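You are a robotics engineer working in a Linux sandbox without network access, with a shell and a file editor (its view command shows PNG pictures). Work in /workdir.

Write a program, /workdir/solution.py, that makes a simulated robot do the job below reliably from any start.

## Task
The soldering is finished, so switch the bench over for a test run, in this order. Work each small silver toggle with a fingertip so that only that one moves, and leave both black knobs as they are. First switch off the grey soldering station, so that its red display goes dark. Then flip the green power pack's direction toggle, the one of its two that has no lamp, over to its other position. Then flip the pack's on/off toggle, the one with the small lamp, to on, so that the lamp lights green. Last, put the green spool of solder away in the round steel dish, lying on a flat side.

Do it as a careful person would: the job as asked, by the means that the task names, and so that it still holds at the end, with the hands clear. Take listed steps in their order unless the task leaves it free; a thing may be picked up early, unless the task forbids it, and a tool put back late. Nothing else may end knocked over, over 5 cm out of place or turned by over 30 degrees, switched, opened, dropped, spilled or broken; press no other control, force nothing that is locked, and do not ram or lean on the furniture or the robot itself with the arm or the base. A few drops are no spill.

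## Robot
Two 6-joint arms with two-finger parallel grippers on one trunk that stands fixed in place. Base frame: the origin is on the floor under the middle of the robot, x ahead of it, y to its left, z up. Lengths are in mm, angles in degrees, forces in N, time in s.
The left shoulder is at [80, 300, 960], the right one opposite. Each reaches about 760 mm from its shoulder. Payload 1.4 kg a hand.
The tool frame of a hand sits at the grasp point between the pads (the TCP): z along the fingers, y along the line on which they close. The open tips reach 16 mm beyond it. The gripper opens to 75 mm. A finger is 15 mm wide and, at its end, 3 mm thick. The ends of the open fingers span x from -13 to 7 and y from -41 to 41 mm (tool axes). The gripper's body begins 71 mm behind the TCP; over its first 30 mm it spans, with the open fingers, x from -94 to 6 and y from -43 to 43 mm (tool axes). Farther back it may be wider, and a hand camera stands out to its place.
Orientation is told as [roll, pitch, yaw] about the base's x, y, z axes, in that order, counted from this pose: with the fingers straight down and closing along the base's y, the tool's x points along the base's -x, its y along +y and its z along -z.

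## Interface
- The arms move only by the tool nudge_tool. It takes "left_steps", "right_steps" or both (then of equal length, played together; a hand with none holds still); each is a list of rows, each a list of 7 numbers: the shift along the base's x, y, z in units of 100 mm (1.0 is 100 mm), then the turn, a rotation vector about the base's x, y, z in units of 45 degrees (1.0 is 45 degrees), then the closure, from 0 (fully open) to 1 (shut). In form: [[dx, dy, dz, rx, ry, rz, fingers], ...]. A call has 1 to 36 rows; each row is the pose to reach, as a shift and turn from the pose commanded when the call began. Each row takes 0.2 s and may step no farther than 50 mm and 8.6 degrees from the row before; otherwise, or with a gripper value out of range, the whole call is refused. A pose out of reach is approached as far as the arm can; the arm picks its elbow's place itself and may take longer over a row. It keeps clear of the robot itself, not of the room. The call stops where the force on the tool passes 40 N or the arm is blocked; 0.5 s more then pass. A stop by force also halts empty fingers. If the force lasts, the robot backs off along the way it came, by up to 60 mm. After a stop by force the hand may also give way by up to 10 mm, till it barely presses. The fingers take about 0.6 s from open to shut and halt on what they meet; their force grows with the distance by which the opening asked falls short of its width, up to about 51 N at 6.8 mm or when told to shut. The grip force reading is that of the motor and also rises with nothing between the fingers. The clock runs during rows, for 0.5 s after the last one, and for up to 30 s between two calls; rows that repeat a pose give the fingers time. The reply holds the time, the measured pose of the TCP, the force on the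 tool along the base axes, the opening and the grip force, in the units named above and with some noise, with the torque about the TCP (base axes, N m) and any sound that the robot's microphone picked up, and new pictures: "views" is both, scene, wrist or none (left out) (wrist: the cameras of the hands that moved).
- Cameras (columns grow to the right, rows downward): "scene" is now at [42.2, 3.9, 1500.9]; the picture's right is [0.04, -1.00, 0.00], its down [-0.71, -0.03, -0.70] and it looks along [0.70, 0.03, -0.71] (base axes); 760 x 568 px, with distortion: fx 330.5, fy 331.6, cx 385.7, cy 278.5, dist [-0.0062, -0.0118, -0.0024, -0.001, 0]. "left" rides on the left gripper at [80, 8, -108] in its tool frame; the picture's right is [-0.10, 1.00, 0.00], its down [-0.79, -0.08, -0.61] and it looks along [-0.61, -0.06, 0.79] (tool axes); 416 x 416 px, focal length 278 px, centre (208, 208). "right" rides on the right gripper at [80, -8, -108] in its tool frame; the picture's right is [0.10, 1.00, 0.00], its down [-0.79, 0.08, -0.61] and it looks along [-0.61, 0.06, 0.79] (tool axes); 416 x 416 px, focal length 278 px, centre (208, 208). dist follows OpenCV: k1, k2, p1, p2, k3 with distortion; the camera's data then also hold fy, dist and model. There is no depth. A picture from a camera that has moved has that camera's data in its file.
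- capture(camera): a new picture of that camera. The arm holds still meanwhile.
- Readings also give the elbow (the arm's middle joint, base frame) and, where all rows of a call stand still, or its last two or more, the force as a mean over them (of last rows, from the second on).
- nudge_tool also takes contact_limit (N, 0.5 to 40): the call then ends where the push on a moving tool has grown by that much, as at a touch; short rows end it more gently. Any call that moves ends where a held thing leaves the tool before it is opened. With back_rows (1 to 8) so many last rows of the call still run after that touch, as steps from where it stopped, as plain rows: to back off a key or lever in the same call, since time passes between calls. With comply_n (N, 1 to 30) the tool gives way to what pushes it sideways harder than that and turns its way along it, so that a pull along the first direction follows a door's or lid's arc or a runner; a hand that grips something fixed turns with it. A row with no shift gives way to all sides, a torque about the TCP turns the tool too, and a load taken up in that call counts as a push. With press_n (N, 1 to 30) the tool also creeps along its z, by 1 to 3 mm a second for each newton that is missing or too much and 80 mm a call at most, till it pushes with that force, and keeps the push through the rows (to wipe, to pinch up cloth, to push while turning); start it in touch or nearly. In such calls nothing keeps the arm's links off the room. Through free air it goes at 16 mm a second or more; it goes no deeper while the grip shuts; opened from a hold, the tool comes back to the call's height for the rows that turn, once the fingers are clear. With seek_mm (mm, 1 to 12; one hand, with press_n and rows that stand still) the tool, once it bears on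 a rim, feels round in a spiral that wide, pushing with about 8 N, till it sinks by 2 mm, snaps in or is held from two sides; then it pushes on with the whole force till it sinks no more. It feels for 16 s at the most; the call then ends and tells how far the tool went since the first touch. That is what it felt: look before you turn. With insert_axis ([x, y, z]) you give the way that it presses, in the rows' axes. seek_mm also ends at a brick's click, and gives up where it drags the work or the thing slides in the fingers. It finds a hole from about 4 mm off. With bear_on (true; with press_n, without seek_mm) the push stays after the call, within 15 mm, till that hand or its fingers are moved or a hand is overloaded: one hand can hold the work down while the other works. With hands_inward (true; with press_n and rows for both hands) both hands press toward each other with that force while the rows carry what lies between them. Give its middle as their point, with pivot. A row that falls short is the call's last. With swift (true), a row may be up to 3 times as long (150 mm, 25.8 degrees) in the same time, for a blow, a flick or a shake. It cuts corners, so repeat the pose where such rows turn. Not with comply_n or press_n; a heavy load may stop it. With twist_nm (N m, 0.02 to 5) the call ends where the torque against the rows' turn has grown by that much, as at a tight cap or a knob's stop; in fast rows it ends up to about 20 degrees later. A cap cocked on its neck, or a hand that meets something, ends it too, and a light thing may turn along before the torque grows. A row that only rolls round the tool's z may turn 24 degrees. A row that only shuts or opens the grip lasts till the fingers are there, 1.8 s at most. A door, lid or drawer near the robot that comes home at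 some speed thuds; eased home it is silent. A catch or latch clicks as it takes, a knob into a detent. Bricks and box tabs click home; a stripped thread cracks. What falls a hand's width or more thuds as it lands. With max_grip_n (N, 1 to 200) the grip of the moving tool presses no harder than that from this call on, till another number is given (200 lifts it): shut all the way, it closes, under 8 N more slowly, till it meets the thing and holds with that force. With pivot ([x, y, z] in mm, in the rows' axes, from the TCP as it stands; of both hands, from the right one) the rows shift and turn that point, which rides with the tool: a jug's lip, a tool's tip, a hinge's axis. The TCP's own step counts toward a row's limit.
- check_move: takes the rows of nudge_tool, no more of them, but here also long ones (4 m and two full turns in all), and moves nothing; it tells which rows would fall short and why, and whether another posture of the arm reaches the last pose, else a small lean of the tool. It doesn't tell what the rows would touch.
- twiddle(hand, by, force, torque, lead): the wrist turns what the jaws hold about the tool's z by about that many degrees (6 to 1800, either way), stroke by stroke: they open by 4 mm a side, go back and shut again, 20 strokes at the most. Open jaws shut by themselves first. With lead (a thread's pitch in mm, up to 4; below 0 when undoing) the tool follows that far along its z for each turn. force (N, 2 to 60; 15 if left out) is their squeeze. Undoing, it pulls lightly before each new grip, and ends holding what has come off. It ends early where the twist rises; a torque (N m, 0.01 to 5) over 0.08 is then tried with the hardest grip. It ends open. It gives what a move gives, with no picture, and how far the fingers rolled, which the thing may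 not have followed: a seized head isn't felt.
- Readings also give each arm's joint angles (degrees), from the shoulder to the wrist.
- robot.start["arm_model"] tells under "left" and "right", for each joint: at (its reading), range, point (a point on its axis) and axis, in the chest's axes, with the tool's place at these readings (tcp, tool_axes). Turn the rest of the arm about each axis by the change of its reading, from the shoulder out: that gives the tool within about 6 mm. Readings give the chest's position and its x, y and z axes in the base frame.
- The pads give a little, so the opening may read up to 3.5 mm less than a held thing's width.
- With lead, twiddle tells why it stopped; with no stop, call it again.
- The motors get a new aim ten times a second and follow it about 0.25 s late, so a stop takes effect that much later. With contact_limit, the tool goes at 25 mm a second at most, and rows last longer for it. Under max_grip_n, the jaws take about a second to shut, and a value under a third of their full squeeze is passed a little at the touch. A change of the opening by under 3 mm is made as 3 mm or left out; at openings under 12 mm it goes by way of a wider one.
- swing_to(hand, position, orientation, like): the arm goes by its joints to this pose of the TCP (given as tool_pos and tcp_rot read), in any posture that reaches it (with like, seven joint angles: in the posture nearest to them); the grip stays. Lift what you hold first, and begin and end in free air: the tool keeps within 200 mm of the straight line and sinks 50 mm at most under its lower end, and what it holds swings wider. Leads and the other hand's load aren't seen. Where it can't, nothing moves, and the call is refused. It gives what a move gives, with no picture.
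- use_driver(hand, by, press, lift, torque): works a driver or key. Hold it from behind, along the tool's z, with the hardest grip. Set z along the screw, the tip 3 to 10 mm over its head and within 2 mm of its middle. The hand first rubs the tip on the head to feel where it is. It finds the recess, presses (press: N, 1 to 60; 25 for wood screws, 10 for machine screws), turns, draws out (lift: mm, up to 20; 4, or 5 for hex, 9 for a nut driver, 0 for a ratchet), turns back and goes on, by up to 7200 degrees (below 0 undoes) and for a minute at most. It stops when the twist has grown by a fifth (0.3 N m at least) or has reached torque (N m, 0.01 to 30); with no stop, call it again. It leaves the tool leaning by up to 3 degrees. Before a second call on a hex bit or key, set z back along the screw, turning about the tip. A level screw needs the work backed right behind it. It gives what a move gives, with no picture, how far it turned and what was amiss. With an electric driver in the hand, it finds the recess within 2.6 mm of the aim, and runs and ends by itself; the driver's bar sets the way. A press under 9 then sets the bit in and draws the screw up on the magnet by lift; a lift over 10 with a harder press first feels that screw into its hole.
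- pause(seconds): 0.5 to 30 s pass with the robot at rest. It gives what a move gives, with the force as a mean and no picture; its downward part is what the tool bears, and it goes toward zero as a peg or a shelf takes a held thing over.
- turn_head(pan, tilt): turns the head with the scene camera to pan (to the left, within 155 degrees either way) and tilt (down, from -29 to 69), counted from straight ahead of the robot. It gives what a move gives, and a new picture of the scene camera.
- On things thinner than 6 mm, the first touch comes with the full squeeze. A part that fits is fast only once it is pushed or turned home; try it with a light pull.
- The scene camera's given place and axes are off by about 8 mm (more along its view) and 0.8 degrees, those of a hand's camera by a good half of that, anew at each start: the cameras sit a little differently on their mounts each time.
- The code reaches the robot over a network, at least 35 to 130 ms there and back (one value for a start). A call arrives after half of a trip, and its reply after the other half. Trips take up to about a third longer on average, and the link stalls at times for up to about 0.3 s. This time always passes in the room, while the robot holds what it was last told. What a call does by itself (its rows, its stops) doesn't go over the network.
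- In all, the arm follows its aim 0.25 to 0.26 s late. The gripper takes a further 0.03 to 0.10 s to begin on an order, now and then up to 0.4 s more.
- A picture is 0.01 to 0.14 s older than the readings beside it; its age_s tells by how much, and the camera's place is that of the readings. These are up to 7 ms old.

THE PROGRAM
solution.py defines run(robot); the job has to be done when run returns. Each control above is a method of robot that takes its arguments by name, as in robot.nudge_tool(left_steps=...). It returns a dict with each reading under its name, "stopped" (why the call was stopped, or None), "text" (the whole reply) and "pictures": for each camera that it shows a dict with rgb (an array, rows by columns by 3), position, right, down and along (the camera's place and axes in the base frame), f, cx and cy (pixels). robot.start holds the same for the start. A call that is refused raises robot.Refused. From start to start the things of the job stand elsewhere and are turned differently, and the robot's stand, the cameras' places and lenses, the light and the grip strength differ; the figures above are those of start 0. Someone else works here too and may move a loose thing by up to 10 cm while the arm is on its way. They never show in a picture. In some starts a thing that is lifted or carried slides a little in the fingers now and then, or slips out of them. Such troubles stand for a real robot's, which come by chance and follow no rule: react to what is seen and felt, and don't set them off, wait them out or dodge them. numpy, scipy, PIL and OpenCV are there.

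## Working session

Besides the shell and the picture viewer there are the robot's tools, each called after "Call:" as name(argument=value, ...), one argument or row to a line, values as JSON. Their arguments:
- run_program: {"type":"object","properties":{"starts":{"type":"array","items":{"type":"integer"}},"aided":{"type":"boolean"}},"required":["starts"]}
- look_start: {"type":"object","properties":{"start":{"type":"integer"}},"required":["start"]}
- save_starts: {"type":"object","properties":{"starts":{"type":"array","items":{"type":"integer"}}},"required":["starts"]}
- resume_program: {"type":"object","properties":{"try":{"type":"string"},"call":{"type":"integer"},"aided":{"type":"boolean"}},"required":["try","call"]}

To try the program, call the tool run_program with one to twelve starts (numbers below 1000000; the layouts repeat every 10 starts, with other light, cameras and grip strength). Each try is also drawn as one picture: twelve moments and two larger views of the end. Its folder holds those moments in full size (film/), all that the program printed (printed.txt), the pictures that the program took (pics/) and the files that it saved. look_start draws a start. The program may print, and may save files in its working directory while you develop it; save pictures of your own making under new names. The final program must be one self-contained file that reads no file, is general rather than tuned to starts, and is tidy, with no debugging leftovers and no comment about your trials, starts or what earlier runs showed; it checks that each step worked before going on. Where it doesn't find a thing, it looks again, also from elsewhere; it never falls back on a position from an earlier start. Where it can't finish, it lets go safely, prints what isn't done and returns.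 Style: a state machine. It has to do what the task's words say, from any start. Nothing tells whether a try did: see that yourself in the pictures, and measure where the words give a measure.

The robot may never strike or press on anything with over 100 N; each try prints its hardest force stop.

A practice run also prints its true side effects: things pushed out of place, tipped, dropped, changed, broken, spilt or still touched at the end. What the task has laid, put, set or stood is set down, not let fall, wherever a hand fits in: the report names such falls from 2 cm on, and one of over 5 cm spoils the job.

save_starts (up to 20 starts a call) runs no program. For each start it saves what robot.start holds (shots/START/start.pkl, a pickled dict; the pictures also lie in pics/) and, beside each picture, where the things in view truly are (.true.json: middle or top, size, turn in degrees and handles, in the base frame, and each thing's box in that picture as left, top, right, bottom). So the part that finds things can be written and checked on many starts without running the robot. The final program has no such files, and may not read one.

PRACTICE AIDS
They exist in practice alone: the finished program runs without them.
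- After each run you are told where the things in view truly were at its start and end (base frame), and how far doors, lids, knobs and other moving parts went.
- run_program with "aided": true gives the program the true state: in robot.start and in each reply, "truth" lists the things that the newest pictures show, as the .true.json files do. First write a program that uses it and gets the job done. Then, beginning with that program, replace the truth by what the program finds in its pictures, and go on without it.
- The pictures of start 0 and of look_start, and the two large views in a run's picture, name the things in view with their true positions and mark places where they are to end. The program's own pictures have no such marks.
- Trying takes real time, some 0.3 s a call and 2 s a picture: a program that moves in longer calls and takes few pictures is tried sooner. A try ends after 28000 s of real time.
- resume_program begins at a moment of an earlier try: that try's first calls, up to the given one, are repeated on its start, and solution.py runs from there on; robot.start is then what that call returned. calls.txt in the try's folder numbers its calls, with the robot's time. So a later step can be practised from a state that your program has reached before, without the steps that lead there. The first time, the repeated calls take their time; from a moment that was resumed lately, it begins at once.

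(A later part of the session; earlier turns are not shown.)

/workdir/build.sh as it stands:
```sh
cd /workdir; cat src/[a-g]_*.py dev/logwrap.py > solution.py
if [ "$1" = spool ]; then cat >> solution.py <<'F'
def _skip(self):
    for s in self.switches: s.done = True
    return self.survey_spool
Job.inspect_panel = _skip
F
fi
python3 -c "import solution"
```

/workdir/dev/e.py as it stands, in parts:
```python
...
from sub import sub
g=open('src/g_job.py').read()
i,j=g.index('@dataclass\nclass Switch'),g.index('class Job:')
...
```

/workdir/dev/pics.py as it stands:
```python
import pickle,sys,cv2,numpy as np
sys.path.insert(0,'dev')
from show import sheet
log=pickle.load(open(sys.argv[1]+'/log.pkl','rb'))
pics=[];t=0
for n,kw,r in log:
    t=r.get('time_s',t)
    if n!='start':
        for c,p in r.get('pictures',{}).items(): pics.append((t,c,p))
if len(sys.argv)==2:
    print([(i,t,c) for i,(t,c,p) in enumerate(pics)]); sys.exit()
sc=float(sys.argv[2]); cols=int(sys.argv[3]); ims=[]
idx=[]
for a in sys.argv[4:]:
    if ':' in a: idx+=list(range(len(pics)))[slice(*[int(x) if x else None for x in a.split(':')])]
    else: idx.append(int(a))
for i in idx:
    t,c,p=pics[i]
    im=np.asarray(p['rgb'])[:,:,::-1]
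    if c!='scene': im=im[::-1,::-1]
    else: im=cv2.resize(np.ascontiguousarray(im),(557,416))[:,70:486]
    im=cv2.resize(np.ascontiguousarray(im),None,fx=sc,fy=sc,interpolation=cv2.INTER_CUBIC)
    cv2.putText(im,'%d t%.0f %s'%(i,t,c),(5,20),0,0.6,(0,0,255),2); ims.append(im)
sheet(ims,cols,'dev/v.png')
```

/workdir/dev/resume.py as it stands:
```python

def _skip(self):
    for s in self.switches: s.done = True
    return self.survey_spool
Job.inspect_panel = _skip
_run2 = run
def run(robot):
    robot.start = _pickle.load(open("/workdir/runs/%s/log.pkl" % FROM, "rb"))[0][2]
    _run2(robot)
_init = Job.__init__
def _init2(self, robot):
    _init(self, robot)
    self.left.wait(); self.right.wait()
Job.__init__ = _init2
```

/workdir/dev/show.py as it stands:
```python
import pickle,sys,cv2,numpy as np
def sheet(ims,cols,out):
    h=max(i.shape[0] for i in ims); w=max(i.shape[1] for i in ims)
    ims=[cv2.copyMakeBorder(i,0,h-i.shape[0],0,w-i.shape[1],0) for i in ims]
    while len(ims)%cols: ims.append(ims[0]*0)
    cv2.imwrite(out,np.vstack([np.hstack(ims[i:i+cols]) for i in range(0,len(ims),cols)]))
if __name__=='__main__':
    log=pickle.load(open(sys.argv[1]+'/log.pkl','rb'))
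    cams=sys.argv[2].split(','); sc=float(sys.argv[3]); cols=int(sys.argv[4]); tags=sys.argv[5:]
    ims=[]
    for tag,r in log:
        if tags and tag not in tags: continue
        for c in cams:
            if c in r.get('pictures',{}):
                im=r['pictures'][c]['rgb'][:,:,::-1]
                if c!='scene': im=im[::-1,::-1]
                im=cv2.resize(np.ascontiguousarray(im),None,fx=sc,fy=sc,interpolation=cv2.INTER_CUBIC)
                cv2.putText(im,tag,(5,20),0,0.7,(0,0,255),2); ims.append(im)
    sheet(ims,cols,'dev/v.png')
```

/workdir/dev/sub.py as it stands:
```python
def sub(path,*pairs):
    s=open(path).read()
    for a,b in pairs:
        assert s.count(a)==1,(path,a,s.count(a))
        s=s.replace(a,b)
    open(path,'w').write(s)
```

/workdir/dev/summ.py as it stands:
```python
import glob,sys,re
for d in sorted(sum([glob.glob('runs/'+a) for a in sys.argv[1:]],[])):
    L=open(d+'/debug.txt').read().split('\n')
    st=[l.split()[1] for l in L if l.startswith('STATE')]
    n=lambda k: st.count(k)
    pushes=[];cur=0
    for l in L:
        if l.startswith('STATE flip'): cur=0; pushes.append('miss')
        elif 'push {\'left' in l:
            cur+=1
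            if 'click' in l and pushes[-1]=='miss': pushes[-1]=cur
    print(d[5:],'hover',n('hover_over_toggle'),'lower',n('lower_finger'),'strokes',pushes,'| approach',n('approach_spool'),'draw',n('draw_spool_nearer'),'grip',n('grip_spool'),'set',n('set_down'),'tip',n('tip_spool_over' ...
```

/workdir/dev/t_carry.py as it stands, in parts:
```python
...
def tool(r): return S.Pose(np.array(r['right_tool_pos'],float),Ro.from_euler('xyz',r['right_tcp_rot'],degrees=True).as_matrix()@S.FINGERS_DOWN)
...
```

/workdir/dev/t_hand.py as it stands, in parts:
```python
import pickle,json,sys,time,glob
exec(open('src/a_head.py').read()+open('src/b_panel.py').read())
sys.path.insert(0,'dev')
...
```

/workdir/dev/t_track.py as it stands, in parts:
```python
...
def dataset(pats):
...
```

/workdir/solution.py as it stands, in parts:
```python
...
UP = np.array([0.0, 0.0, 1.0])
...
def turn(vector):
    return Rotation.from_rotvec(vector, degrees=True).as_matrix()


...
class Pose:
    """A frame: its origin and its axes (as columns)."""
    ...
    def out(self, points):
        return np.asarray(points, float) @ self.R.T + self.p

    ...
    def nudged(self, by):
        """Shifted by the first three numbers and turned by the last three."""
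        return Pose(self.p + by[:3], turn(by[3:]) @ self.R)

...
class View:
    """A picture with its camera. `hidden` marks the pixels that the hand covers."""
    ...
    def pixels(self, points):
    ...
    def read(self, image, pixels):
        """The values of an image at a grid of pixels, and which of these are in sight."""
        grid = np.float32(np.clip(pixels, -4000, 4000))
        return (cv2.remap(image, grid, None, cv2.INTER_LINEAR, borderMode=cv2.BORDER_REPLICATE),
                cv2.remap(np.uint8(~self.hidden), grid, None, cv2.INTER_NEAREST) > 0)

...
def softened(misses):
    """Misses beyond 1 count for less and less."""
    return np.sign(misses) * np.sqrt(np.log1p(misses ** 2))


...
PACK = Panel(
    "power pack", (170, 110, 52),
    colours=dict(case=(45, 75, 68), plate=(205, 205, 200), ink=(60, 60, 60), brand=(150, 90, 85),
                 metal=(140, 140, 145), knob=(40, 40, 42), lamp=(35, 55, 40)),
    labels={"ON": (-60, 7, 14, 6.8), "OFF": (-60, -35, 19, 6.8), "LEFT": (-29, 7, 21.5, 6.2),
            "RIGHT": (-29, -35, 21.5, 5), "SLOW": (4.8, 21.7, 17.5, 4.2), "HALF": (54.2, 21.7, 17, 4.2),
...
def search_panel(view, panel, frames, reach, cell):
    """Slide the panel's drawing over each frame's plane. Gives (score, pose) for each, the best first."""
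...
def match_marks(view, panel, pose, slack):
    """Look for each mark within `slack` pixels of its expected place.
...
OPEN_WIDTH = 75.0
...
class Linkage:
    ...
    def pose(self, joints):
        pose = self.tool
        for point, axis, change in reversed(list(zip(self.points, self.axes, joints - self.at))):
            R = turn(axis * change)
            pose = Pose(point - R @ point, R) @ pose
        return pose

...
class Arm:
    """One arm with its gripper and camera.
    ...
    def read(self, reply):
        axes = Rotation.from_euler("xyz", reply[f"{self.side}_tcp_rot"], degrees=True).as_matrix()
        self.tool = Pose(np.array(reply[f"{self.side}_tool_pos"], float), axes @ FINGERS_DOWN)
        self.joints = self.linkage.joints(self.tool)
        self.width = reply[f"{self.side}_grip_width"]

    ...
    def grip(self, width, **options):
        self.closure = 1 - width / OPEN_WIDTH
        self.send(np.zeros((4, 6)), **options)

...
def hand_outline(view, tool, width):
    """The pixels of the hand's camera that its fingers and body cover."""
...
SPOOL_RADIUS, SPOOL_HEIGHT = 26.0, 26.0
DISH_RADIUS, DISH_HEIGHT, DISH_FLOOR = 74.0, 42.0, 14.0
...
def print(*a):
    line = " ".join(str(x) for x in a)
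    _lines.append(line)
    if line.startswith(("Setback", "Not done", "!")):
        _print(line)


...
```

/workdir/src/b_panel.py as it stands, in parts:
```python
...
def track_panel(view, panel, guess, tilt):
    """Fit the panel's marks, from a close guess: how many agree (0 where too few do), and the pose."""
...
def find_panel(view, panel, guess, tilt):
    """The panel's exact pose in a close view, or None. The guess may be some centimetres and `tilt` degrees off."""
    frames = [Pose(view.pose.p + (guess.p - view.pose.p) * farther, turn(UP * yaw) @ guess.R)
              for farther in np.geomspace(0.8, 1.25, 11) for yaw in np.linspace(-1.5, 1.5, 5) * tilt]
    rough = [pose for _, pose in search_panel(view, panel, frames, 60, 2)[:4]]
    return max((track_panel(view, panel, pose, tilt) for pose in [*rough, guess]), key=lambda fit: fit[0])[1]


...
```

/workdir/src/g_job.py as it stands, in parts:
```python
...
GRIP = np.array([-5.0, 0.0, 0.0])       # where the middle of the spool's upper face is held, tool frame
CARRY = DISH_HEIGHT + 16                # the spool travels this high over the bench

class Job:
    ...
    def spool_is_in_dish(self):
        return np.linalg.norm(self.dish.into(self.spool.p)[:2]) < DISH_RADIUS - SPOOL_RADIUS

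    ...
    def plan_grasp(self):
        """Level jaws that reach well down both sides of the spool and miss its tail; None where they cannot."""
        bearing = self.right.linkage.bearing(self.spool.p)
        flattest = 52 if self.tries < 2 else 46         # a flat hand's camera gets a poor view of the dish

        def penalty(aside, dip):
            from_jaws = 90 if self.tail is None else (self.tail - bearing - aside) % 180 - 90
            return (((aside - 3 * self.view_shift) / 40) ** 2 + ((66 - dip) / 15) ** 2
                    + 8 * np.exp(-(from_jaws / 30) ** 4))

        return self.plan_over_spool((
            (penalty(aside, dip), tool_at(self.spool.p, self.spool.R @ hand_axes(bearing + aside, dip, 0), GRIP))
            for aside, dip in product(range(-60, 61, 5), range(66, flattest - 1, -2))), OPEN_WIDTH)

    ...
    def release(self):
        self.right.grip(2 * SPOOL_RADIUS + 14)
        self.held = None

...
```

```bash
cd /workdir && cat > /tmp/e2.py <<'E'
import sys; sys.path.insert(0,'dev')
from sub import sub
sub('src/g_job.py',
('''CARRY = DISH_HEIGHT + 16 ''','''LOOSE = 2 * SPOOL_RADIUS + 14           # the opening of the jaws where there is little room
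CARRY = DISH_HEIGHT + 16 '''),
('''        flattest = 52 if self.tries < 2 else 46         # a flat hand's camera gets a poor view of the dish
''','''        flattest = 52 if self.tries < 2 else 46         # a flat hand's camera gets a poor view of the dish
        width, widest, steepest = (LOOSE, 80, 76) if self.spool_is_in_dish() else (OPEN_WIDTH, 60, 66)
        self.right.closure = 1 - width / OPEN_WIDTH
'''),
('''product(range(-60, 61, 5), range(66, flattest - 1, -2))), OPEN_WIDTH)''',
 '''product(range(-widest, widest + 1, 5), range(steepest, flattest - 1, -2))), width)'''),
('self.right.grip(2 * SPOOL_RADIUS + 14)','self.right.grip(LOOSE)'),
)
E
python3 /tmp/e2.py && cat > dev/mkresume.sh <<'E'
cd /workdir; sh build.sh && (echo 'FROM = "x"'; sed 's#_pickle.load(open("/workdir/runs/%s/log.pkl" % FROM, "rb"))\[0\]\[2\]#_pickle.load(open("/workdir/shots/'$1'/start.pkl", "rb"))#' dev/resume.py) >> solution.py
E
sh dev/mkresume.sh 218287; awk 'length>120' solution.py | head -3 | cut -c1-80
```

```text
    get, put = (owner.get, owner.__setitem__) if isinstance(owner, dict) else (l
for _n in ("survey_panels inspect_panel hover_over_toggle lower_finger flip_togg
           "draw_spool_nearer tip_spool_over grip_spool carry_spool set_down ins
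```

Call:
resume_program(
  try="035_start218287",
  call=104,
  aided=false,
)

```text
start 218287: the program ran to its end; ended at 276 s after 45 calls; force stops 0; side effects: none; picture: runs/038_start218287/film.png
truly, at the start (base frame, mm): power pack switch middle [580.0, 92.0, 914.0], turned to -0.0 degrees (shut 0.0, open 40.0); spool of solder middle [679.0, -290.0, 866.0], turned 31.0 degrees; parts dish top [556.0, -113.0, 864.0], turned -153.0 degrees; power pack cord middle [538.0, 348.0, 863.0]; steel parts dish middle [556.0, -113.0, 871.0], turned -153.0 degrees; red feeder wire middle [546.0, 53.0, 854.0]; soldering station cord middle [690.0, 353.0, 862.0]; black feeder wire middle [568.0, 46.0, 854.0]; power pack middle [640.0, 110.0, 876.0], turned 0.0 degrees; throttle knob middle [670.0, 108.0, 911.0], turned to 0.0 degrees (shut 0.0, open 270.0); steel gluing weight middle [700.0, -100.0, 860.0], turned 0.0 degrees; medium track section middle [780.0, -165.0, 851.0], turned 0.0 degrees; brown box van middle [700.0, -19.0, 869.0], turned 0.0 degrees
truly, at the end (base frame, mm): power pack switch middle [580.0, 100.0, 914.0], turned to 40.0 degrees (shut 0.0, open 40.0); spool of solder middle [557.0, -102.0, 880.0], turned 104.0 degrees; parts dish top [556.0, -113.0, 864.0], turned -153.0 degrees; power pack cord middle [538.0, 348.0, 863.0]; power pack plug middle [520.0, 498.0, 960.0], turned 0.0 degrees; steel parts dish middle [556.0, -113.0, 871.0], turned -153.0 degrees; soldering station plug middle [630.0, 498.0, 960.0], turned 0.0 degrees; red feeder wire middle [546.0, 53.0, 854.0]; soldering station cord middle [690.0, 353.0, 862.0]; power pack middle [640.0, 110.0, 876.0], turned 0.0 degrees; black feeder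 wire middle [568.0, 47.0, 854.0]; throttle knob middle [670.0, 108.0, 911.0], turned to 0.0 degrees (shut 0.0, open 270.0); steel gluing weight middle [700.0, -100.0, 860.0], turned 0.0 degrees; brown box van middle [700.0, -19.0, 869.0], turned 0.0 degrees; medium track section middle [780.0, -165.0, 851.0], turned 0.0 degrees
truly, parts that move: power pack switch turns from 0 (shut) to 40 (open) degrees: -0 at the start, -0 to 40 on the way, 40 at the end; throttle knob turns from 0 (shut) to 270 (open) degrees: 0 at the start, 0 to 0 on the way, 0 at the end; soldering station switch turns from 0 (shut) to 40 (open) degrees: -0 at the start, -0 to -0 on the way, -0 at the end; direction switch turns from 0 (shut) to 40 (open) degrees: 40 at the start, 40 to 40 on the way, 40 at the end
```

```bash
cd /workdir && cut -c1-200 runs/038_start218287/debug.txt | tail -42; python3 dev/pics.py runs/038_start218287 0.75 5 4:
```

```text
STATE survey_panels 199.9
  scene power pack (array([616.8, 105.5, 929.8]), array([0., 0., 0.]))
  scene soldering station (array([805.1, 119.9, 947.8]), array([0., 0., 0.]))
STATE survey_spool 201.1
STATE withdraw 201.1
  pic 1 dish (array([ 546.3, -109.7,  900.7]), array([-0.3, -0.1,  0. ]))
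  spots [array([559. , 134.2, 884.7]), array([ 564.8, -140.2,  884.7])]
STATE approach_spool 215.8
  mount [  79.8   -5.4 -106.9]
  pic 4 spool (array([ 566.8, -138. ,  883.1]), array([-0.6, -0.6,  1.9]))
  tail -9.375645189980098
  pic 4 dish (array([ 555.9, -112.7,  888.9]), array([0.8, 0.4, 1.9]))
STATE hover_over_spool 228.0
  choose (array([ 564.4, -135. ,  879.9]), array([ 51.2,  18.6,  21.3, -50.3])) at [ 492.9 -162.7  977.7]
  pic 5 spool (array([ 566.9, -140.6,  886.3]), array([1.1, 1.1, 3.8]))
  tail 77.25583738706648
  pic 5 dish (array([ 558.8, -115.9,  889.9]), array([1.1, 1.1, 3.8]))
  choose (array([ 564.2, -137.6,  883.3]), array([ 53.5,  18.1,  21.1, -49. ])) at [ 568.7 -132.3  939.7]
STATE grip_spool 233.7
  pic 6 track [ 1.1 -0.7  2.3] 65.9
  grip 0 50.6
  pic 7 track None 50.6
STATE carry_spool 247.4
  choose (array([ 554.8, -117.1,  884.6]), array([ 50.8, 101.8,  68.8,  26.3])) at [ 567.4 -133.9  928.8]
  pic 8 track [-3.4  0.5  7. ] 50.6
  pic 8 dish (array([ 558.6, -113.7,  889.7]), array([1.3, 0.7, 5.2]))
  choose (array([ 548.9, -118.9,  886.4]), array([ 51.4, 103.8,  67.9,  27.6])) at [ 555.9 -115.9  927.2]
STATE set_down 253.1
  push {'up': -6} [ 557.1 -114.5  876.1] [-2.8, 0.3, 0.9] 
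  push {'up': -10} [ 555.8 -114.3  868.8] [1.2, 0.8, 0.5] 
  push {'up': -10} [ 557.3 -114.4  867.7] [-7.3, -2.5, 2.8] 
  push {'up': 12} [ 558.1 -114.1  868.6] [1.3, 2.4, -0.6] 
  grip 66.0 65.6
STATE inspect_dish 264.6
  grip 75.0 74.6
  pic 9 spool (array([ 561.6, -110.8,  884.8]), array([1.4, 0.6, 2.3]))
  tail 73.7728747758007
  pic 9 dish (array([ 558.4, -112.7,  889.5]), array([1.5, 0.8, 2.3]))
STATE withdraw 267.6
```

View /workdir/dev/v.png

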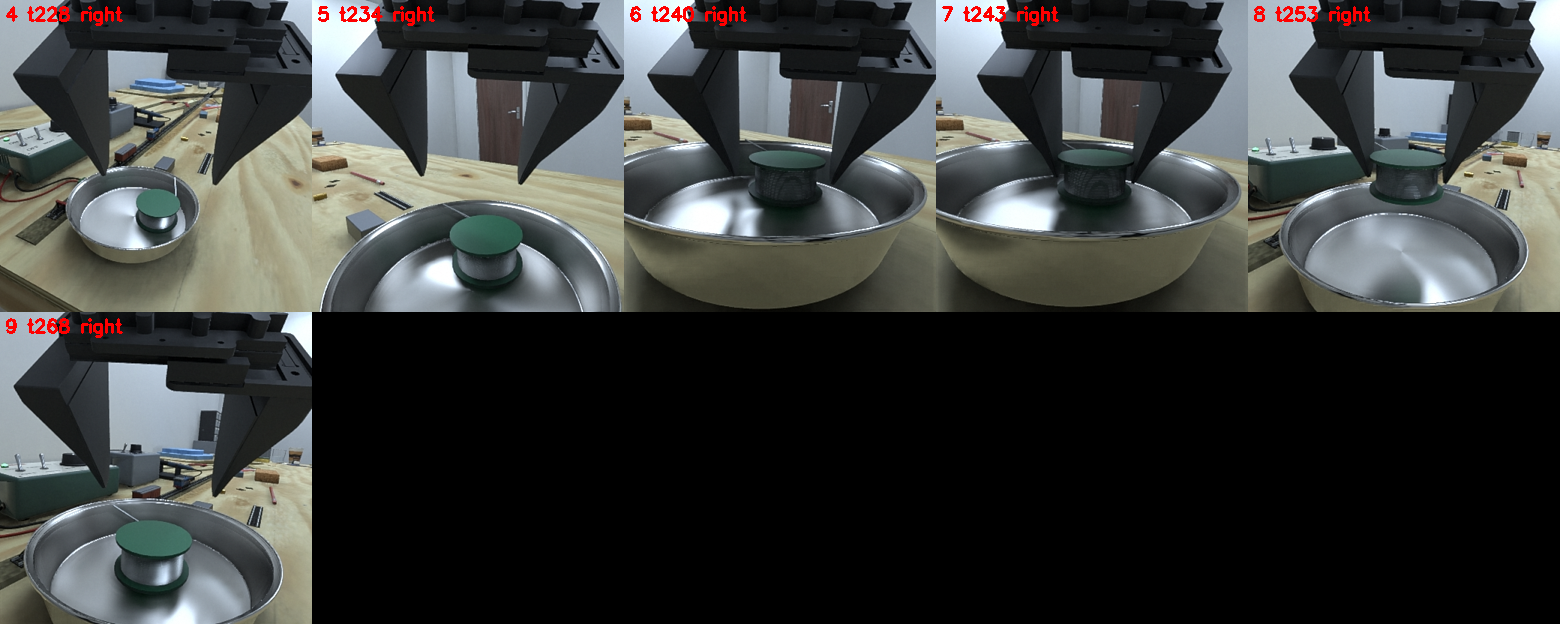

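```bash
cd /workdir && sh build.sh
```

```text
(no output)
```

Call:
run_program(
  starts=[52621,218287,3302,988],
  aided=false,
)

```text
start 52621: the program ran to its end; ended at 306 s after 158 calls; force stops 0; side effects: none; picture: runs/039_start52621/film.png
truly, at the start (base frame, mm): spool of solder middle [563.0, -305.0, 866.0], turned 66.0 degrees; parts dish top [570.0, -175.0, 864.0], turned 0.0 degrees; power pack cord middle [538.0, 298.0, 863.0]; power pack plug middle [520.0, 448.0, 960.0], turned 0.0 degrees; steel parts dish middle [570.0, -175.0, 871.0], turned 0.0 degrees; soldering station cord middle [690.0, 303.0, 862.0]; red feeder wire middle [546.0, 3.0, 854.0]; steel gluing weight middle [700.0, -150.0, 860.0], turned 0.0 degrees; power pack middle [640.0, 60.0, 876.0], turned 0.0 degrees; black feeder wire middle [568.0, -4.0, 854.0]; throttle knob middle [670.0, 58.0, 911.0], turned to 0.0 degrees (shut 0.0, open 270.0); brown box van middle [700.0, -69.0, 869.0], turned 0.0 degrees; medium track section middle [780.0, -215.0, 851.0], turned 0.0 degrees
truly, at the end (base frame, mm): soldering station switch middle [797.0, 53.0, 932.0], turned to -0.0 degrees (shut 0.0, open 40.0); direction switch middle [611.0, 50.0, 914.0], turned to 40.0 degrees (shut 0.0, open 40.0); power pack switch middle [580.0, 50.0, 914.0], turned to 40.0 degrees (shut 0.0, open 40.0); spool of solder middle [576.0, -168.0, 880.0], turned 70.0 degrees; parts dish top [570.0, -175.0, 864.0], turned 0.0 degrees; power pack cord middle [538.0, 298.0, 863.0]; steel parts dish middle [570.0, -175.0, 871.0], turned 0.0 degrees; soldering station cord middle [690.0, 303.0, 862.0]; power pack middle [640.0, 60.0, 876.0], turned 0.0 degrees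; red feeder wire middle [546.0, 3.0, 854.0]; steel gluing weight middle [700.0, -150.0, 860.0], turned 0.0 degrees; throttle knob middle [670.0, 58.0, 911.0], turned to 0.0 degrees (shut 0.0, open 270.0); black feeder wire middle [568.0, -4.0, 854.0]; brown box van middle [700.0, -69.0, 869.0], turned 0.0 degrees; medium track section middle [780.0, -215.0, 851.0], turned 0.0 degrees
truly, parts that move: throttle knob turns from 0 (shut) to 270 (open) degrees: 0 at the start, 0 to 0 on the way, 0 at the end; direction switch turns from 0 (shut) to 40 (open) degrees: -0 at the start, -0 to 40 on the way, 40 at the end; power pack switch turns from 0 (shut) to 40 (open) degrees: -0 at the start, -0 to 40 on the way, 40 at the end; temperature knob turns from 0 (shut) to 270 (open) degrees: 0 at the start, 0 to 0 on the way, 0 at the end; soldering station switch turns from 0 (shut) to 40 (open) degrees: 40 at the start, -0 to 40 on the way, -0 at the end
Setback in hover_over_toggle: the hand's camera does not find the power pack
Setback in hover_over_toggle: the hand's camera does not find the power pack

start 218287: the program ran to its end; ended at 233 s after 127 calls; force stops 0; side effects: none; picture: runs/039_start218287/film.png
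truly, at the start (base frame, mm): power pack switch middle [580.0, 92.0, 914.0], turned to -0.0 degrees (shut 0.0, open 40.0); spool of solder middle [679.0, -290.0, 866.0], turned 31.0 degrees; parts dish top [556.0, -113.0, 864.0], turned -153.0 degrees; power pack cord middle [538.0, 348.0, 863.0]; steel parts dish middle [556.0, -113.0, 871.0], turned -153.0 degrees; red feeder wire middle [546.0, 53.0, 854.0]; soldering station cord middle [690.0, 353.0, 862.0]; black feeder wire middle [568.0, 46.0, 854.0]; power pack middle [640.0, 110.0, 876.0], turned 0.0 degrees; throttle knob middle [670.0, 108.0, 911.0], turned to 0.0 degrees (shut 0.0, open 270.0); steel gluing weight middle [700.0, -100.0, 860.0], turned 0.0 degrees; medium track section middle [780.0, -165.0, 851.0], turned 0.0 degrees; brown box van middle [700.0, -19.0, 869.0], turned 0.0 degrees
truly, at the end (base frame, mm): soldering station switch middle [797.0, 103.0, 932.0], turned to -0.0 degrees (shut 0.0, open 40.0); direction switch middle [611.0, 100.0, 914.0], turned to 40.0 degrees (shut 0.0, open 40.0); power pack switch middle [580.0, 100.0, 914.0], turned to 40.0 degrees (shut 0.0, open 40.0); spool of solder middle [564.0, -102.0, 880.0], turned 52.0 degrees; parts dish top [556.0, -113.0, 864.0], turned -153.0 degrees; power pack cord middle [538.0, 348.0, 863.0]; power pack plug middle [520.0, 498.0, 960.0], turned 0.0 degrees; steel parts dish middle [556.0, -113.0, 871.0], turned -153.0 degrees; red feeder wire middle [546.0, 53.0, 854.0]; soldering station cord middle [690.0, 353.0, 862.0]; power pack middle [640.0, 110.0, 876.0], turned 0.0 degrees; black feeder wire middle [568.0, 46.0, 854.0]; throttle knob middle [670.0, 108.0, 911.0], turned to 0.0 degrees (shut 0.0, open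 270.0); steel gluing weight middle [700.0, -100.0, 860.0], turned 0.0 degrees; brown box van middle [700.0, -19.0, 869.0], turned 0.0 degrees; medium track section middle [780.0, -165.0, 851.0], turned 0.0 degrees
truly, parts that move: power pack switch turns from 0 (shut) to 40 (open) degrees: -0 at the start, -0 to 40 on the way, 40 at the end; throttle knob turns from 0 (shut) to 270 (open) degrees: 0 at the start, 0 to 0 on the way, 0 at the end; direction switch turns from 0 (shut) to 40 (open) degrees: -0 at the start, -0 to 40 on the way, 40 at the end; soldering station switch turns from 0 (shut) to 40 (open) degrees: 40 at the start, -0 to 40 on the way, -0 at the end; temperature knob turns from 0 (shut) to 270 (open) degrees: 0 at the start, 0 to 0 on the way, 0 at the end

start 3302: the program ran to its end; ended at 267 s after 149 calls; force stops 0; side effects: none; picture: runs/039_start3302/film.png
truly, at the start (base frame, mm): direction switch middle [611.0, 42.0, 914.0], turned to -0.0 degrees (shut 0.0, open 40.0); spool of solder middle [740.0, -391.0, 866.0], turned 128.0 degrees; parts dish top [553.0, -203.0, 864.0], turned -169.0 degrees; power pack cord middle [538.0, 298.0, 863.0]; steel parts dish middle [553.0, -203.0, 871.0], turned -169.0 degrees; power pack plug middle [520.0, 448.0, 960.0], turned 0.0 degrees; soldering station cord middle [690.0, 303.0, 862.0]; red feeder wire middle [546.0, 3.0, 854.0]; steel gluing weight middle [700.0, -150.0, 860.0], turned 0.0 degrees; power pack middle [640.0, 60.0, 876.0], turned 0.0 degrees; black feeder wire middle [568.0, -4.0, 854.0]; throttle knob middle [670.0, 58.0, 911.0], turned to 0.0 degrees (shut 0.0, open 270.0); brown box van middle [700.0, -69.0, 869.0], turned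 0.0 degrees; medium track section middle [780.0, -215.0, 851.0], turned 0.0 degrees
truly, at the end (base frame, mm): soldering station switch middle [797.0, 53.0, 932.0], turned to -0.0 degrees (shut 0.0, open 40.0); direction switch middle [611.0, 50.0, 914.0], turned to 40.0 degrees (shut 0.0, open 40.0); power pack switch middle [580.0, 50.0, 914.0], turned to 40.0 degrees (shut 0.0, open 40.0); spool of solder middle [541.0, -197.0, 880.0], turned -177.0 degrees; parts dish top [553.0, -203.0, 864.0], turned -170.0 degrees; power pack cord middle [538.0, 298.0, 863.0]; steel parts dish middle [553.0, -203.0, 871.0], turned -170.0 degrees; soldering station cord middle [690.0, 303.0, 862.0]; power pack middle [640.0, 60.0, 876.0], turned 0.0 degrees; red feeder wire middle [546.0, 3.0, 854.0]; steel gluing weight middle [700.0, -150.0, 860.0], turned 0.0 degrees; black feeder wire middle [569.0, -3.0, 854.0]; throttle knob middle [670.0, 58.0, 911.0], turned to 0.0 degrees (shut 0.0, open 270.0); brown box van middle [700.0, -69.0, 869.0], turned 0.0 degrees; medium track section middle [780.0, -215.0, 851.0], turned 0.0 degrees
truly, parts that move: direction switch turns from 0 (shut) to 40 (open) degrees: -0 at the start, -0 to 40 on the way, 40 at the end; throttle knob turns from 0 (shut) to 270 (open) degrees: 0 at the start, 0 to 0 on the way, 0 at the end; power pack switch turns from 0 (shut) to 40 (open) degrees: -0 at the start, -0 to 40 on the way, 40 at the end; temperature knob turns from 0 (shut) to 270 (open) degrees: 0 at the start, 0 to 0 on the way, 0 at the end; soldering station switch turns from 0 (shut) to 40 (open) degrees: 40 at the start, -0 to 40 on the way, -0 at the end

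start 988: the program ran to its end; ended at 239 s after 129 calls; force stops 0; side effects: none; picture: runs/039_start988/film.png
truly, at the start (base frame, mm): power pack switch middle [580.0, 142.0, 914.0], turned to -0.0 degrees (shut 0.0, open 40.0); spool of solder middle [590.0, -290.0, 866.0], turned 121.0 degrees; parts dish top [518.0, -57.0, 864.0], turned -91.0 degrees; power pack cord middle [538.0, 398.0, 863.0]; red feeder wire middle [546.0, 103.0, 854.0]; black feeder wire middle [568.0, 96.0, 854.0]; steel parts dish middle [518.0, -57.0, 871.0], turned -91.0 degrees; power pack middle [640.0, 160.0, 876.0], turned 0.0 degrees; throttle knob middle [670.0, 158.0, 911.0], turned to 0.0 degrees (shut 0.0, open 270.0); soldering station cord middle [690.0, 403.0, 862.0]; soldering station plug middle [630.0, 548.0, 960.0], turned 0.0 degrees; steel gluing weight middle [700.0, -50.0, 860.0], turned 0.0 degrees; brown box van middle [700.0, 31.0, 869.0], turned 0.0 degrees; medium track section middle [780.0, -115.0, 851.0], turned 0.0 degrees
truly, at the end (base frame, mm): soldering station switch middle [797.0, 153.0, 932.0], turned to -0.0 degrees (shut 0.0, open 40.0); direction switch middle [611.0, 150.0, 914.0], turned to 40.0 degrees (shut 0.0, open 40.0); power pack switch middle [580.0, 150.0, 914.0], turned to 40.0 degrees (shut 0.0, open 40.0); spool of solder middle [517.0, -48.0, 880.0], turned 108.0 degrees; parts dish top [518.0, -57.0, 864.0], turned -91.0 degrees; power pack cord middle [538.0, 398.0, 863.0]; power pack plug middle [520.0, 548.0, 960.0], turned 0.0 degrees; red feeder wire middle [546.0, 103.0, 854.0]; black feeder wire middle [568.0, 96.0, 854.0]; power pack middle [640.0, 160.0, 876.0], turned 0.0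 degrees; steel parts dish middle [518.0, -57.0, 871.0], turned -91.0 degrees; throttle knob middle [670.0, 158.0, 911.0], turned to 0.0 degrees (shut 0.0, open 270.0); soldering station plug middle [630.0, 548.0, 960.0], turned 0.0 degrees; soldering station cord middle [690.0, 403.0, 862.0]; steel gluing weight middle [700.0, -50.0, 860.0], turned 0.0 degrees; brown box van middle [700.0, 31.0, 869.0], turned 0.0 degrees
truly, parts that move: power pack switch turns from 0 (shut) to 40 (open) degrees: -0 at the start, -0 to 40 on the way, 40 at the end; throttle knob turns from 0 (shut) to 270 (open) degrees: 0 at the start, 0 to 0 on the way, 0 at the end; temperature knob turns from 0 (shut) to 270 (open) degrees: 0 at the start, 0 to 0 on the way, 0 at the end; soldering station switch turns from 0 (shut) to 40 (open) degrees: 40 at the start, -0 to 40 on the way, -0 at the end; direction switch turns from 0 (shut) to 40 (open) degrees: -0 at the start, -0 to 40 on the way, 40 at the end
```

```bash
cd /workdir && python3 dev/t_carry.py '039*'; python3 dev/summ.py '039*'; grep -nE "pose|STATE|Setback" runs/039_start52621/debug.txt | sed -n 12,50p | cut -c1-150; cat dev/t_track2.py | head -50; cat dev/views.py | head -40
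```

```text
039_start218287 rest-grasp-14  -1.0 | rest - cam [-3. -4.] | fall [29. 45. 51. 46. 44. 43.] | xy to go [217. 218. 144.  69.  13.   1.]
039_start3302 rest-grasp-14  -1.3 | rest - cam [-4. -5.] | fall [34. 44. 48. 45. 45. 42.] | xy to go [201. 202. 135.  67.   4.   4.]
039_start52621 rest-grasp-14   0.1 | rest - cam [-4. -4.] | fall [35. 41. 45. 44. 44.] | xy to go [140. 140.  74.  10.   4.]
039_start988  rest-grasp-14   0.3 | rest - cam [-3. -3.] | fall [32. 41. 44. 44. 42. 46.] | xy to go [252. 253. 173.  90.  10.   4.]
039_start218287 hover 3 lower 3 strokes [2, 2, 1] | approach 1 draw 0 grip 1 set 1 tip 0 rec 0 nones 0
039_start3302 hover 3 lower 3 strokes [2, 4, 1] | approach 2 draw 1 grip 1 set 1 tip 0 rec 0 nones 0
039_start52621 hover 5 lower 3 strokes [2, 2, 1] | approach 1 draw 0 grip 1 set 1 tip 0 rec 2 nones 3
039_start988 hover 3 lower 3 strokes [2, 1, 1] | approach 1 draw 0 grip 1 set 1 tip 0 rec 0 nones 0
24:  pic 10 pose (array([842.4,  74.7, 964.1]), array([-0.3, -6.1, -0.2])) 
25:STATE inspect_panel 65.4
26:  pic 11 pose (array([654.9,  40.4, 933.3]), array([-3.1, -5.8, -0.9])) 
28:STATE hover_over_toggle 73.7
30:  pic 12 pose None 
31:Setback in hover_over_toggle: the hand's camera does not find the power pack
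32:STATE recover 81.1
33:STATE withdraw 83.0
34:STATE survey_panels 97.0
37:STATE inspect_panel 98.3
38:  pic 14 pose (array([649.7,  39.9, 932. ]), array([-4.6, -5.7, -0.8])) 
40:STATE hover_over_toggle 105.0
42:  pic 15 pose None 
43:Setback in hover_over_toggle: the hand's camera does not find the power pack
44:STATE recover 112.3
45:STATE withdraw 114.2
46:STATE survey_panels 125.4
49:STATE inspect_panel 127.0
50:  pic 17 pose (array([648.9,  41.2, 934.4]), array([-4. , -6. , -1.1])) 
52:STATE hover_over_toggle 133.7
54:  pic 18 pose (array([642. ,  39.5, 922.3]), array([-4. , -5.4, -0.6])) 
56:  pic 19 pose (array([640.3,  40.8, 921.2]), array([-4.6, -5.1, -0.8])) 
58:  pic 20 pose (array([641. ,  42.1, 921.5]), array([-4.7, -5.1, -0.7])) 
60:STATE lower_finger 153.9
61:  pic 21 pose (array([639.4,  42.8, 919.3]), array([-4. , -5.4, -0.4])) 
64:STATE flip_toggle 163.4
68:STATE inspect_panel 173.7
69:  pic 22 pose (array([654.1,  43.2, 932.1]), array([-3.6, -5.8, -0.7])) 
71:STATE hover_over_toggle 178.6
73:  pic 23 pose (array([634.9,  43.2, 924.8]), array([-4.9, -4.9, -0.8])) 
75:  pic 24 pose (array([633.6,  43.8, 925.3]), array([-5. , -4.7, -0.7])) 
77:  pic 25 pose (array([633.9,  43.1, 925.3]), array([-5.4, -4.9, -0.8])) 
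79:STATE lower_finger 197.3
80:  pic 26 pose (array([633. ,  44.6, 923.8]), array([-5.2, -4.8, -0.7])) 
83:STATE flip_toggle 204.7
86:STATE inspect_panel 213.5
87:  pic 27 pose (array([653.5,  42.7, 931.5]), array([-3.8, -5.9, -0.7])) 
89:STATE survey_spool 218.9
90:STATE withdraw 218.9
import sys; sys.path.insert(0,'dev')
from t_track import *
rng=np.random.default_rng(int(0)); res=[]
for run,k,v,P,guess,old,tool in dataset(sys.argv[1:]):
    pose=find_panel(v,P,guess,2.0); tg=(*P.toggles['power'],15)
    if pose is None: print(run,k,'FAIL'); continue
    d=(pose.out(tg)-old.out(tg)) if old else np.full(3,np.nan)
    n=track_panel(v,P,pose,2.0)[0]; N=match_marks(v,P,pose,3)[1]
    errs=[]
    for _ in range(2):
        p=find_panel(v,P,pose.nudged(np.r_[rng.normal(0,9,3),rng.normal(0,1.3,3)]),2.0); errs.append(np.linalg.norm(p.out(tg)-pose.out(tg)) if p else -1)
    wrong=[]
    for _ in range(4):
        p=track_panel(v,P,pose.shifted(pose.R@turn(UP*rng.uniform(0,360))[:,0]*rng.uniform(8,40)),2.0)[1]; wrong.append(np.linalg.norm(p.out(tg)-pose.out(tg)) if p else -1)
    if np.abs(d).max()>1.2 or n<6 or n<0.65*N or max(wrong)>1.5 or min(errs)<0 or max(errs)>1.5: print(run,k,P.name[:5],n,N,d,np.array(errs),np.array(wrong))
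import pickle,sys,glob
sys.path.insert(0,'dev'); sys.path.insert(0,'.')
from solution import *
from builtins import print
def panel_views(*pats):
    """(run, time, view, panel, pose, arm width, clicks so far) for each look at a panel"""
    for run in sorted(sum([glob.glob('runs/'+a) for a in pats],[])):
        try: log=pickle.load(open(run+'/log.pkl','rb'))
        except Exception: continue
        class R: start=log[0][2]
        try: arm=Arm(R,'left')
        except Exception: continue
        pic=None;t=0;clicks=0
        for n,kw,r in log[1:]:
            if n=='note':
                a=r['note']
                if a[0]=='mount' and a[1]=='left': arm.mount=Pose(a[2],a[3])
                if a[0]=='pose' and len(a)==4 and isinstance(a[1],str) and not isinstance(a[2],str):
                    P=PACK if a[1]==PACK.name else STATION
                    v=View(pic,arm.balance,arm.tool@arm.mount); v.hidden=hand_outline(v,arm.tool,arm.width)
                    yield run[5:],t,v,P,Pose(a[2],a[3]),arm,clicks
                continue
            t=r.get('time_s',t)
            if 'click' in r.get('text',''): clicks+=1
            if n!='capture' and 'left_tool_pos' in r: arm.read(r)
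            if 'left' in r.get('pictures',{}): pic=r['pictures']['left']
```

```bash
cd /workdir && cat dev/t_track.py | head -40; cat > dev/t_glare.py <<'E'
import sys; sys.path.insert(0,'dev')
from views import *
import solution as S
log=pickle.load(open('runs/039_start52621/log.pkl','rb'))
class R: start=log[0][2]
arm=Arm(R,'left'); last=None; k=-1; ims=[]
for n,kw,r in log[1:]:
    if n=='note':
        a=r['note']
        if a[0]=='mount' and a[1]=='left': arm.mount=Pose(a[2],a[3])
        if a[0]=='pose' and a[1]==PACK.name: last=Pose(a[2],a[3])
        continue
    if n!='capture' and 'left_tool_pos' in r: arm.read(r)
    k+=len(r.get('pictures',{}))
    if 'left' in r.get('pictures',{}) and k in (12,15,18,21,23):
        v=View(r['pictures']['left'],arm.balance,arm.tool@arm.mount); v.hidden=hand_outline(v,arm.tool,arm.width)
        frames=[Pose(v.pose.p+(last.p-v.pose.p)*f,turn(UP*y)@last.R) for f in np.geomspace(0.8,1.25,11) for y in np.linspace(-3,3,5)]
        fits=search_panel(v,PACK,frames,60,2)[:4]
        print('pic',k,[(round(s,2),p.p) for s,p in fits])
        g=fits[0][1]; x=np.zeros(6)
        for slack in (12,6,3):
            m,N=match_marks(v,PACK,g.nudged(x),slack)
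            pts,pix=map(np.array,zip(*m))
            mi=lambda x: v.pixels(g.nudged(x).out(pts))-pix
            for sc in (slack/3,0.6): x=least_squares(lambda x: np.r_[softened(mi(x).ravel()/sc),x[:3]/30,x[3:]/2],x).x
            print('  ',slack,len(m),N,[(tuple(np.int32(p[:2]).tolist()),round(float(e),1)) for p,e in zip(pts,np.linalg.norm(mi(x),axis=1))])
        im=cv2.resize(np.uint8(np.clip(v.rgb,0,255))[:,:,::-1],None,fx=2,fy=2,interpolation=cv2.INTER_CUBIC)
        for mk in PACK.marks: cv2.circle(im,np.int32(v.pixels(g.nudged(x).out((mk[0],mk[1],0)))*2+.5),3,(0,0,255),-1)
        ims.append(np.ascontiguousarray(im[::-1,::-1][400:,200:]))
cv2.imwrite('dev/v.png',np.vstack([np.hstack(ims[:2]),np.hstack(ims[2:4])]))
E
python3 dev/t_glare.py
```

```text
import pickle,sys,glob,time
sys.path.insert(0,'dev'); sys.path.insert(0,'.')
exec(''.join(open(f).read() for f in sorted(glob.glob('src/[a-f]_*.py'))))
np.set_printoptions(precision=1,suppress=True,linewidth=200)
def dataset(pats):
    out=[]
    for run in sorted(sum([glob.glob('runs/'+a) for a in pats],[])):
        log=pickle.load(open(run+'/log.pkl','rb'))
        class R: start=log[0][2]
        arm=Arm(R,'left'); k=-1; last=None; cal=False
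        for i,(n,kw,r) in enumerate(log[1:],1):
            if n=='note':
                a=r['note']
                if a[0]=='mount' and a[1]=='left': arm.mount=Pose(a[2],a[3]); cal=True
                if a[0]=='pose': last=(PACK if a[1]==PACK.name else STATION,Pose(a[2],a[3]))
                continue
            if 'left_tool_pos' in r: arm.read(r)
            for c,p in r.get('pictures',{}).items():
                k+=1
                if c!='left' or not cal: continue
                v=View(p,arm.balance,arm.tool@arm.mount); v.hidden=hand_outline(v,arm.tool,arm.width)
                nx=log[i+1][2].get('note') if i+1<len(log) else None
                got=(PACK if nx[1]==PACK.name else STATION,Pose(nx[2],nx[3])) if nx and nx[0]=='pose' else None
                P=got[0] if got else last[0]
                if last is None or last[0] is not P: continue
                out.append((run[5:],k,v,P,last[1],got and got[1],arm.tool))
    return out
if __name__=='__main__':
    bad=0; D=dataset(sys.argv[1:]); t0=time.time()
    for run,k,v,P,guess,old,tool in D:
        pose=find_panel(v,P,guess,2.0)
        tg=(*P.toggles['power'],15)
        n=len(match_marks(v,P,pose,3)) if pose else 0
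        d=(pose.out(tg)-old.out(tg)) if pose and old else None
        if pose is None or old is None or np.abs(d).max()>1.0 or n<7: print(run,k,P.name[:5],'marks',n,'vs old',d,'vs guess',pose and (pose.out(tg)-guess.out(tg), turn_between(guess.R,pose.R)))
        bad+=pose is None
    print(len(D),'failed',bad,(time.time()-t0)/len(D))
pic 12 [(0.36, array([612.8,  52.6, 952.9])), (0.36, array([612.8,  53.1, 952.9])), (0.35, array([612.8,  52.1, 952.9])), (0.35, array([616.8,  48.4, 949.1]))]
   12 1 7 [((77, -47), 0.0)]
   6 1 6 [((77, -47), 0.0)]
   3 1 6 [((77, -47), 0.0)]
pic 15 [(0.36, array([614.2,  52.4, 953.4])), (0.36, array([614.2,  52.8, 953.4])), (0.35, array([614.2,  52. , 953.4])), (0.35, array([618.1,  48.1, 949.4]))]
   12 1 6 [((77, -47), 0.0)]
   6 1 6 [((77, -47), 0.0)]
   3 1 6 [((77, -47), 0.0)]
pic 18 [(0.38, array([641.1,  39.2, 921.7])), (0.38, array([641.2,  39.7, 921.7])), (0.37, array([641. ,  38.7, 921.7])), (0.36, array([643.2,  38. , 922. ]))]
   12 11 11 [((-60, 7), 1.2), ((-60, -35), 0.3), ((-29, 7), 0.5), ((-29, -35), 0.0), ((4, 21), 0.3), ((54, 21), 0.2), ((5, -26), 0.7), ((31, -45), 0.3), ((-77, -47), 0.3), ((77, -47), 0.2), ((-60, 24), 1.7)]
   6 11 11 [((-60, 7), 1.3), ((-60, -35), 0.3), ((-29, 7), 0.4), ((-29, -35), 0.1), ((4, 21), 0.2), ((54, 21), 0.1), ((5, -26), 0.6), ((31, -45), 0.5), ((-77, -47), 0.3), ((77, -47), 0.5), ((-60, 24), 1.1)]
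   3 11 11 [((-60, 7), 1.3), ((-60, -35), 0.2), ((-29, 7), 0.4), ((-29, -35), 0.1), ((4, 21), 0.2), ((54, 21), 0.2), ((5, -26), 0.6), ((31, -45), 0.5), ((-77, -47), 0.3), ((77, -47), 0.5), ((-60, 24), 0.9)]
pic 21 [(0.41, array([634.4,  42.6, 925.1])), (0.41, array([634.3,  42.6, 925.1])), (0.41, array([634.4,  42.5, 925.1])), (0.4, array([638.9,  40.1, 921.5]))]
   12 7 11 [((-60, 7), 1.1), ((-29, 7), 0.5), ((4, 21), 0.4), ((54, 21), 0.3), ((5, -26), 0.7), ((77, -47), 0.9), ((-60, 24), 1.1)]
   6 8 11 [((-60, 7), 0.2), ((-29, 7), 0.6), ((4, 21), 0.3), ((54, 21), 0.6), ((5, -26), 0.3), ((-77, -47), 6.0), ((77, -47), 0.5), ((-60, 24), 1.7)]
   3 7 11 [((-60, 7), 0.9), ((-29, 7), 0.3), ((4, 21), 0.3), ((54, 21), 0.3), ((5, -26), 0.6), ((77, -47), 1.4), ((-60, 24), 0.8)]
pic 23 [(0.44, array([633.5,  42.4, 924.7])), (0.44, array([633.6,  43.1, 924.7])), (0.42, array([633.4,  43.7, 924.6])), (0.41, array([633.6,  43.9, 924.7]))]
   12 10 12 [((-60, 7), 1.1), ((-60, -35), 0.2), ((-29, 7), 0.2), ((-29, -35), 0.5), ((4, 21), 0.2), ((54, 21), 0.2), ((5, -26), 0.9), ((-77, -47), 1.2), ((77, -47), 0.6), ((-60, 24), 0.8)]
   6 10 11 [((-60, 7), 1.1), ((-60, -35), 0.2), ((-29, 7), 0.2), ((-29, -35), 0.3), ((4, 21), 0.2), ((54, 21), 0.1), ((5, -26), 0.8), ((-77, -47), 0.9), ((77, -47), 0.6), ((-60, 24), 1.2)]
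   3 10 11 [((-60, 7), 1.0), ((-60, -35), 0.2), ((-29, 7), 0.2), ((-29, -35), 0.4), ((4, 21), 0.2), ((54, 21), 0.1), ((5, -26), 0.8), ((-77, -47), 0.9), ((77, -47), 0.6), ((-60, 24), 1.1)]
```

View /workdir/dev/v.png

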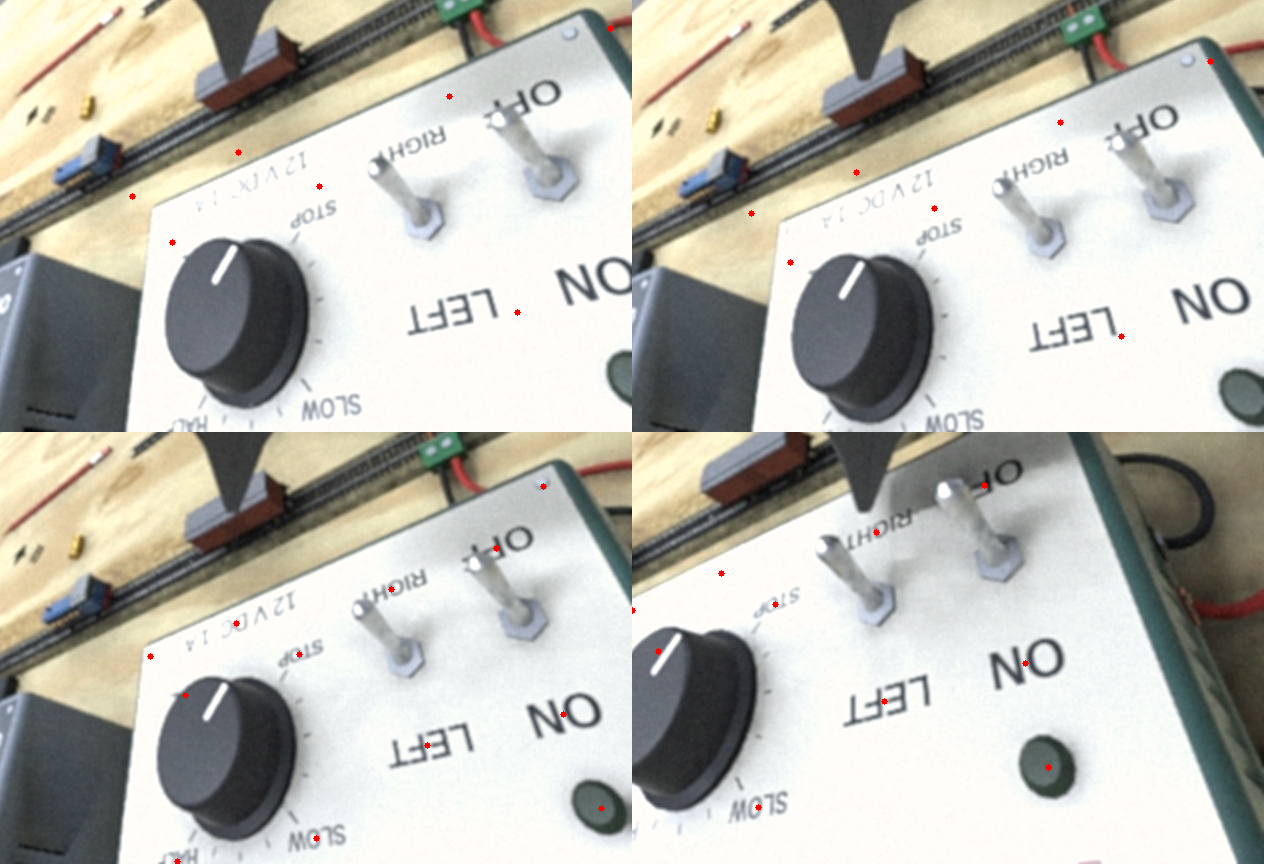

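```bash
cd /workdir && cat > /tmp/e3.py <<'E'
import sys; sys.path.insert(0,'dev')
from sub import sub
sub('src/b_panel.py',
('''    frames = [Pose(view.pose.p + (guess.p - view.pose.p) * farther, turn(UP * yaw) @ guess.R)
              for farther in np.geomspace(0.8, 1.25, 11) for yaw in np.linspace(-1.5, 1.5, 5) * tilt]
    rough = [pose for _, pose in search_panel(view, panel, frames, 60, 2)[:4]]
    return max((track_panel(view, panel, pose, tilt) for pose in [*rough, guess]), key=lambda fit: fit[0])[1]
''','''    rough = [guess]
    for farther in np.geomspace(0.8, 1.25, 11):
        frames = [Pose(view.pose.p + (guess.p - view.pose.p) * farther, turn(UP * yaw) @ guess.R)
                  for yaw in np.linspace(-1.5, 1.5, 5) * tilt]
        rough.append(search_panel(view, panel, frames, 60, 2)[0][1])
    return max((track_panel(view, panel, pose, tilt) for pose in rough), key=lambda fit: fit[0])[1]
'''))
E
python3 /tmp/e3.py; nproc; cat > dev/t_track3.py <<'E'
import sys; sys.path.insert(0,'dev')
from t_track import *
D=dataset(sys.argv[1:]); t0=time.process_time(); bad=0; ds=[]
for run,k,v,P,guess,old,tool in D:
    pose=find_panel(v,P,guess,2.0); tg=(*P.toggles['power'],15)
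    if pose is None: print(run,k,'FAIL','(old too)' if old is None else ''); bad+=1; continue
    n=track_panel(v,P,pose,2.0)[0]
    if old is None: print(run,k,'now found',pose.p,n); continue
    d=pose.out(tg)-old.out(tg); ds.append(np.linalg.norm(d))
    if ds[-1]>1.0: print(run,k,P.name[:5],d,n,track_panel(v,P,old,2.0)[0])
print(sys.argv[1:],len(D),'failed',bad,'median diff %.2f'%np.median(ds),'cpu %.2f s'%((time.process_time()-t0)/len(D)))
E
export OMP_NUM_THREADS=1 OPENBLAS_NUM_THREADS=1; (for p in '039*' '033*' '032*' '031_start4[0-4]' '031_start4[5-9]' '029_start2* 029_start3[0-3]' '029_start3[4-9]'; do set -f; timeout 560 python3 dev/t_track3.py $p & done; wait)
```

```text
2
```

```bash
cd /workdir && export OMP_NUM_THREADS=1 OPENBLAS_NUM_THREADS=1; timeout 560 python3 -u dev/t_track3.py '039*' & timeout 560 python3 -u dev/t_track3.py '033*'; wait
```

```text
039_start52621 12 now found [641.5  40.1 922.6] 9
039_start52621 15 now found [642.3  39.3 922.5] 9
039_start52621 27 power [ 1.3 -0.5 -1.1] 12 12
['039*'] 56 failed 0 median diff 0.06 cpu 3.60 s
['033*'] 64 failed 0 median diff 0.08 cpu 3.55 s
```

```bash
cd /workdir && export OMP_NUM_THREADS=1 OPENBLAS_NUM_THREADS=1; timeout 570 python3 -u dev/t_track3.py '031_start4[0-7]' & timeout 570 python3 -u dev/t_track3.py '032*' '029_start39'; wait
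```

```text
029_start39 16 power [ 0.8 -0.5 -0.6] 9 9
031_start45 17 power [ 0.9 -0.5 -0.8] 9 9
['031_start4[0-7]'] 111 failed 0 median diff 0.06 cpu 3.45 s
['032*', '029_start39'] 111 failed 0 median diff 0.09 cpu 3.59 s
```

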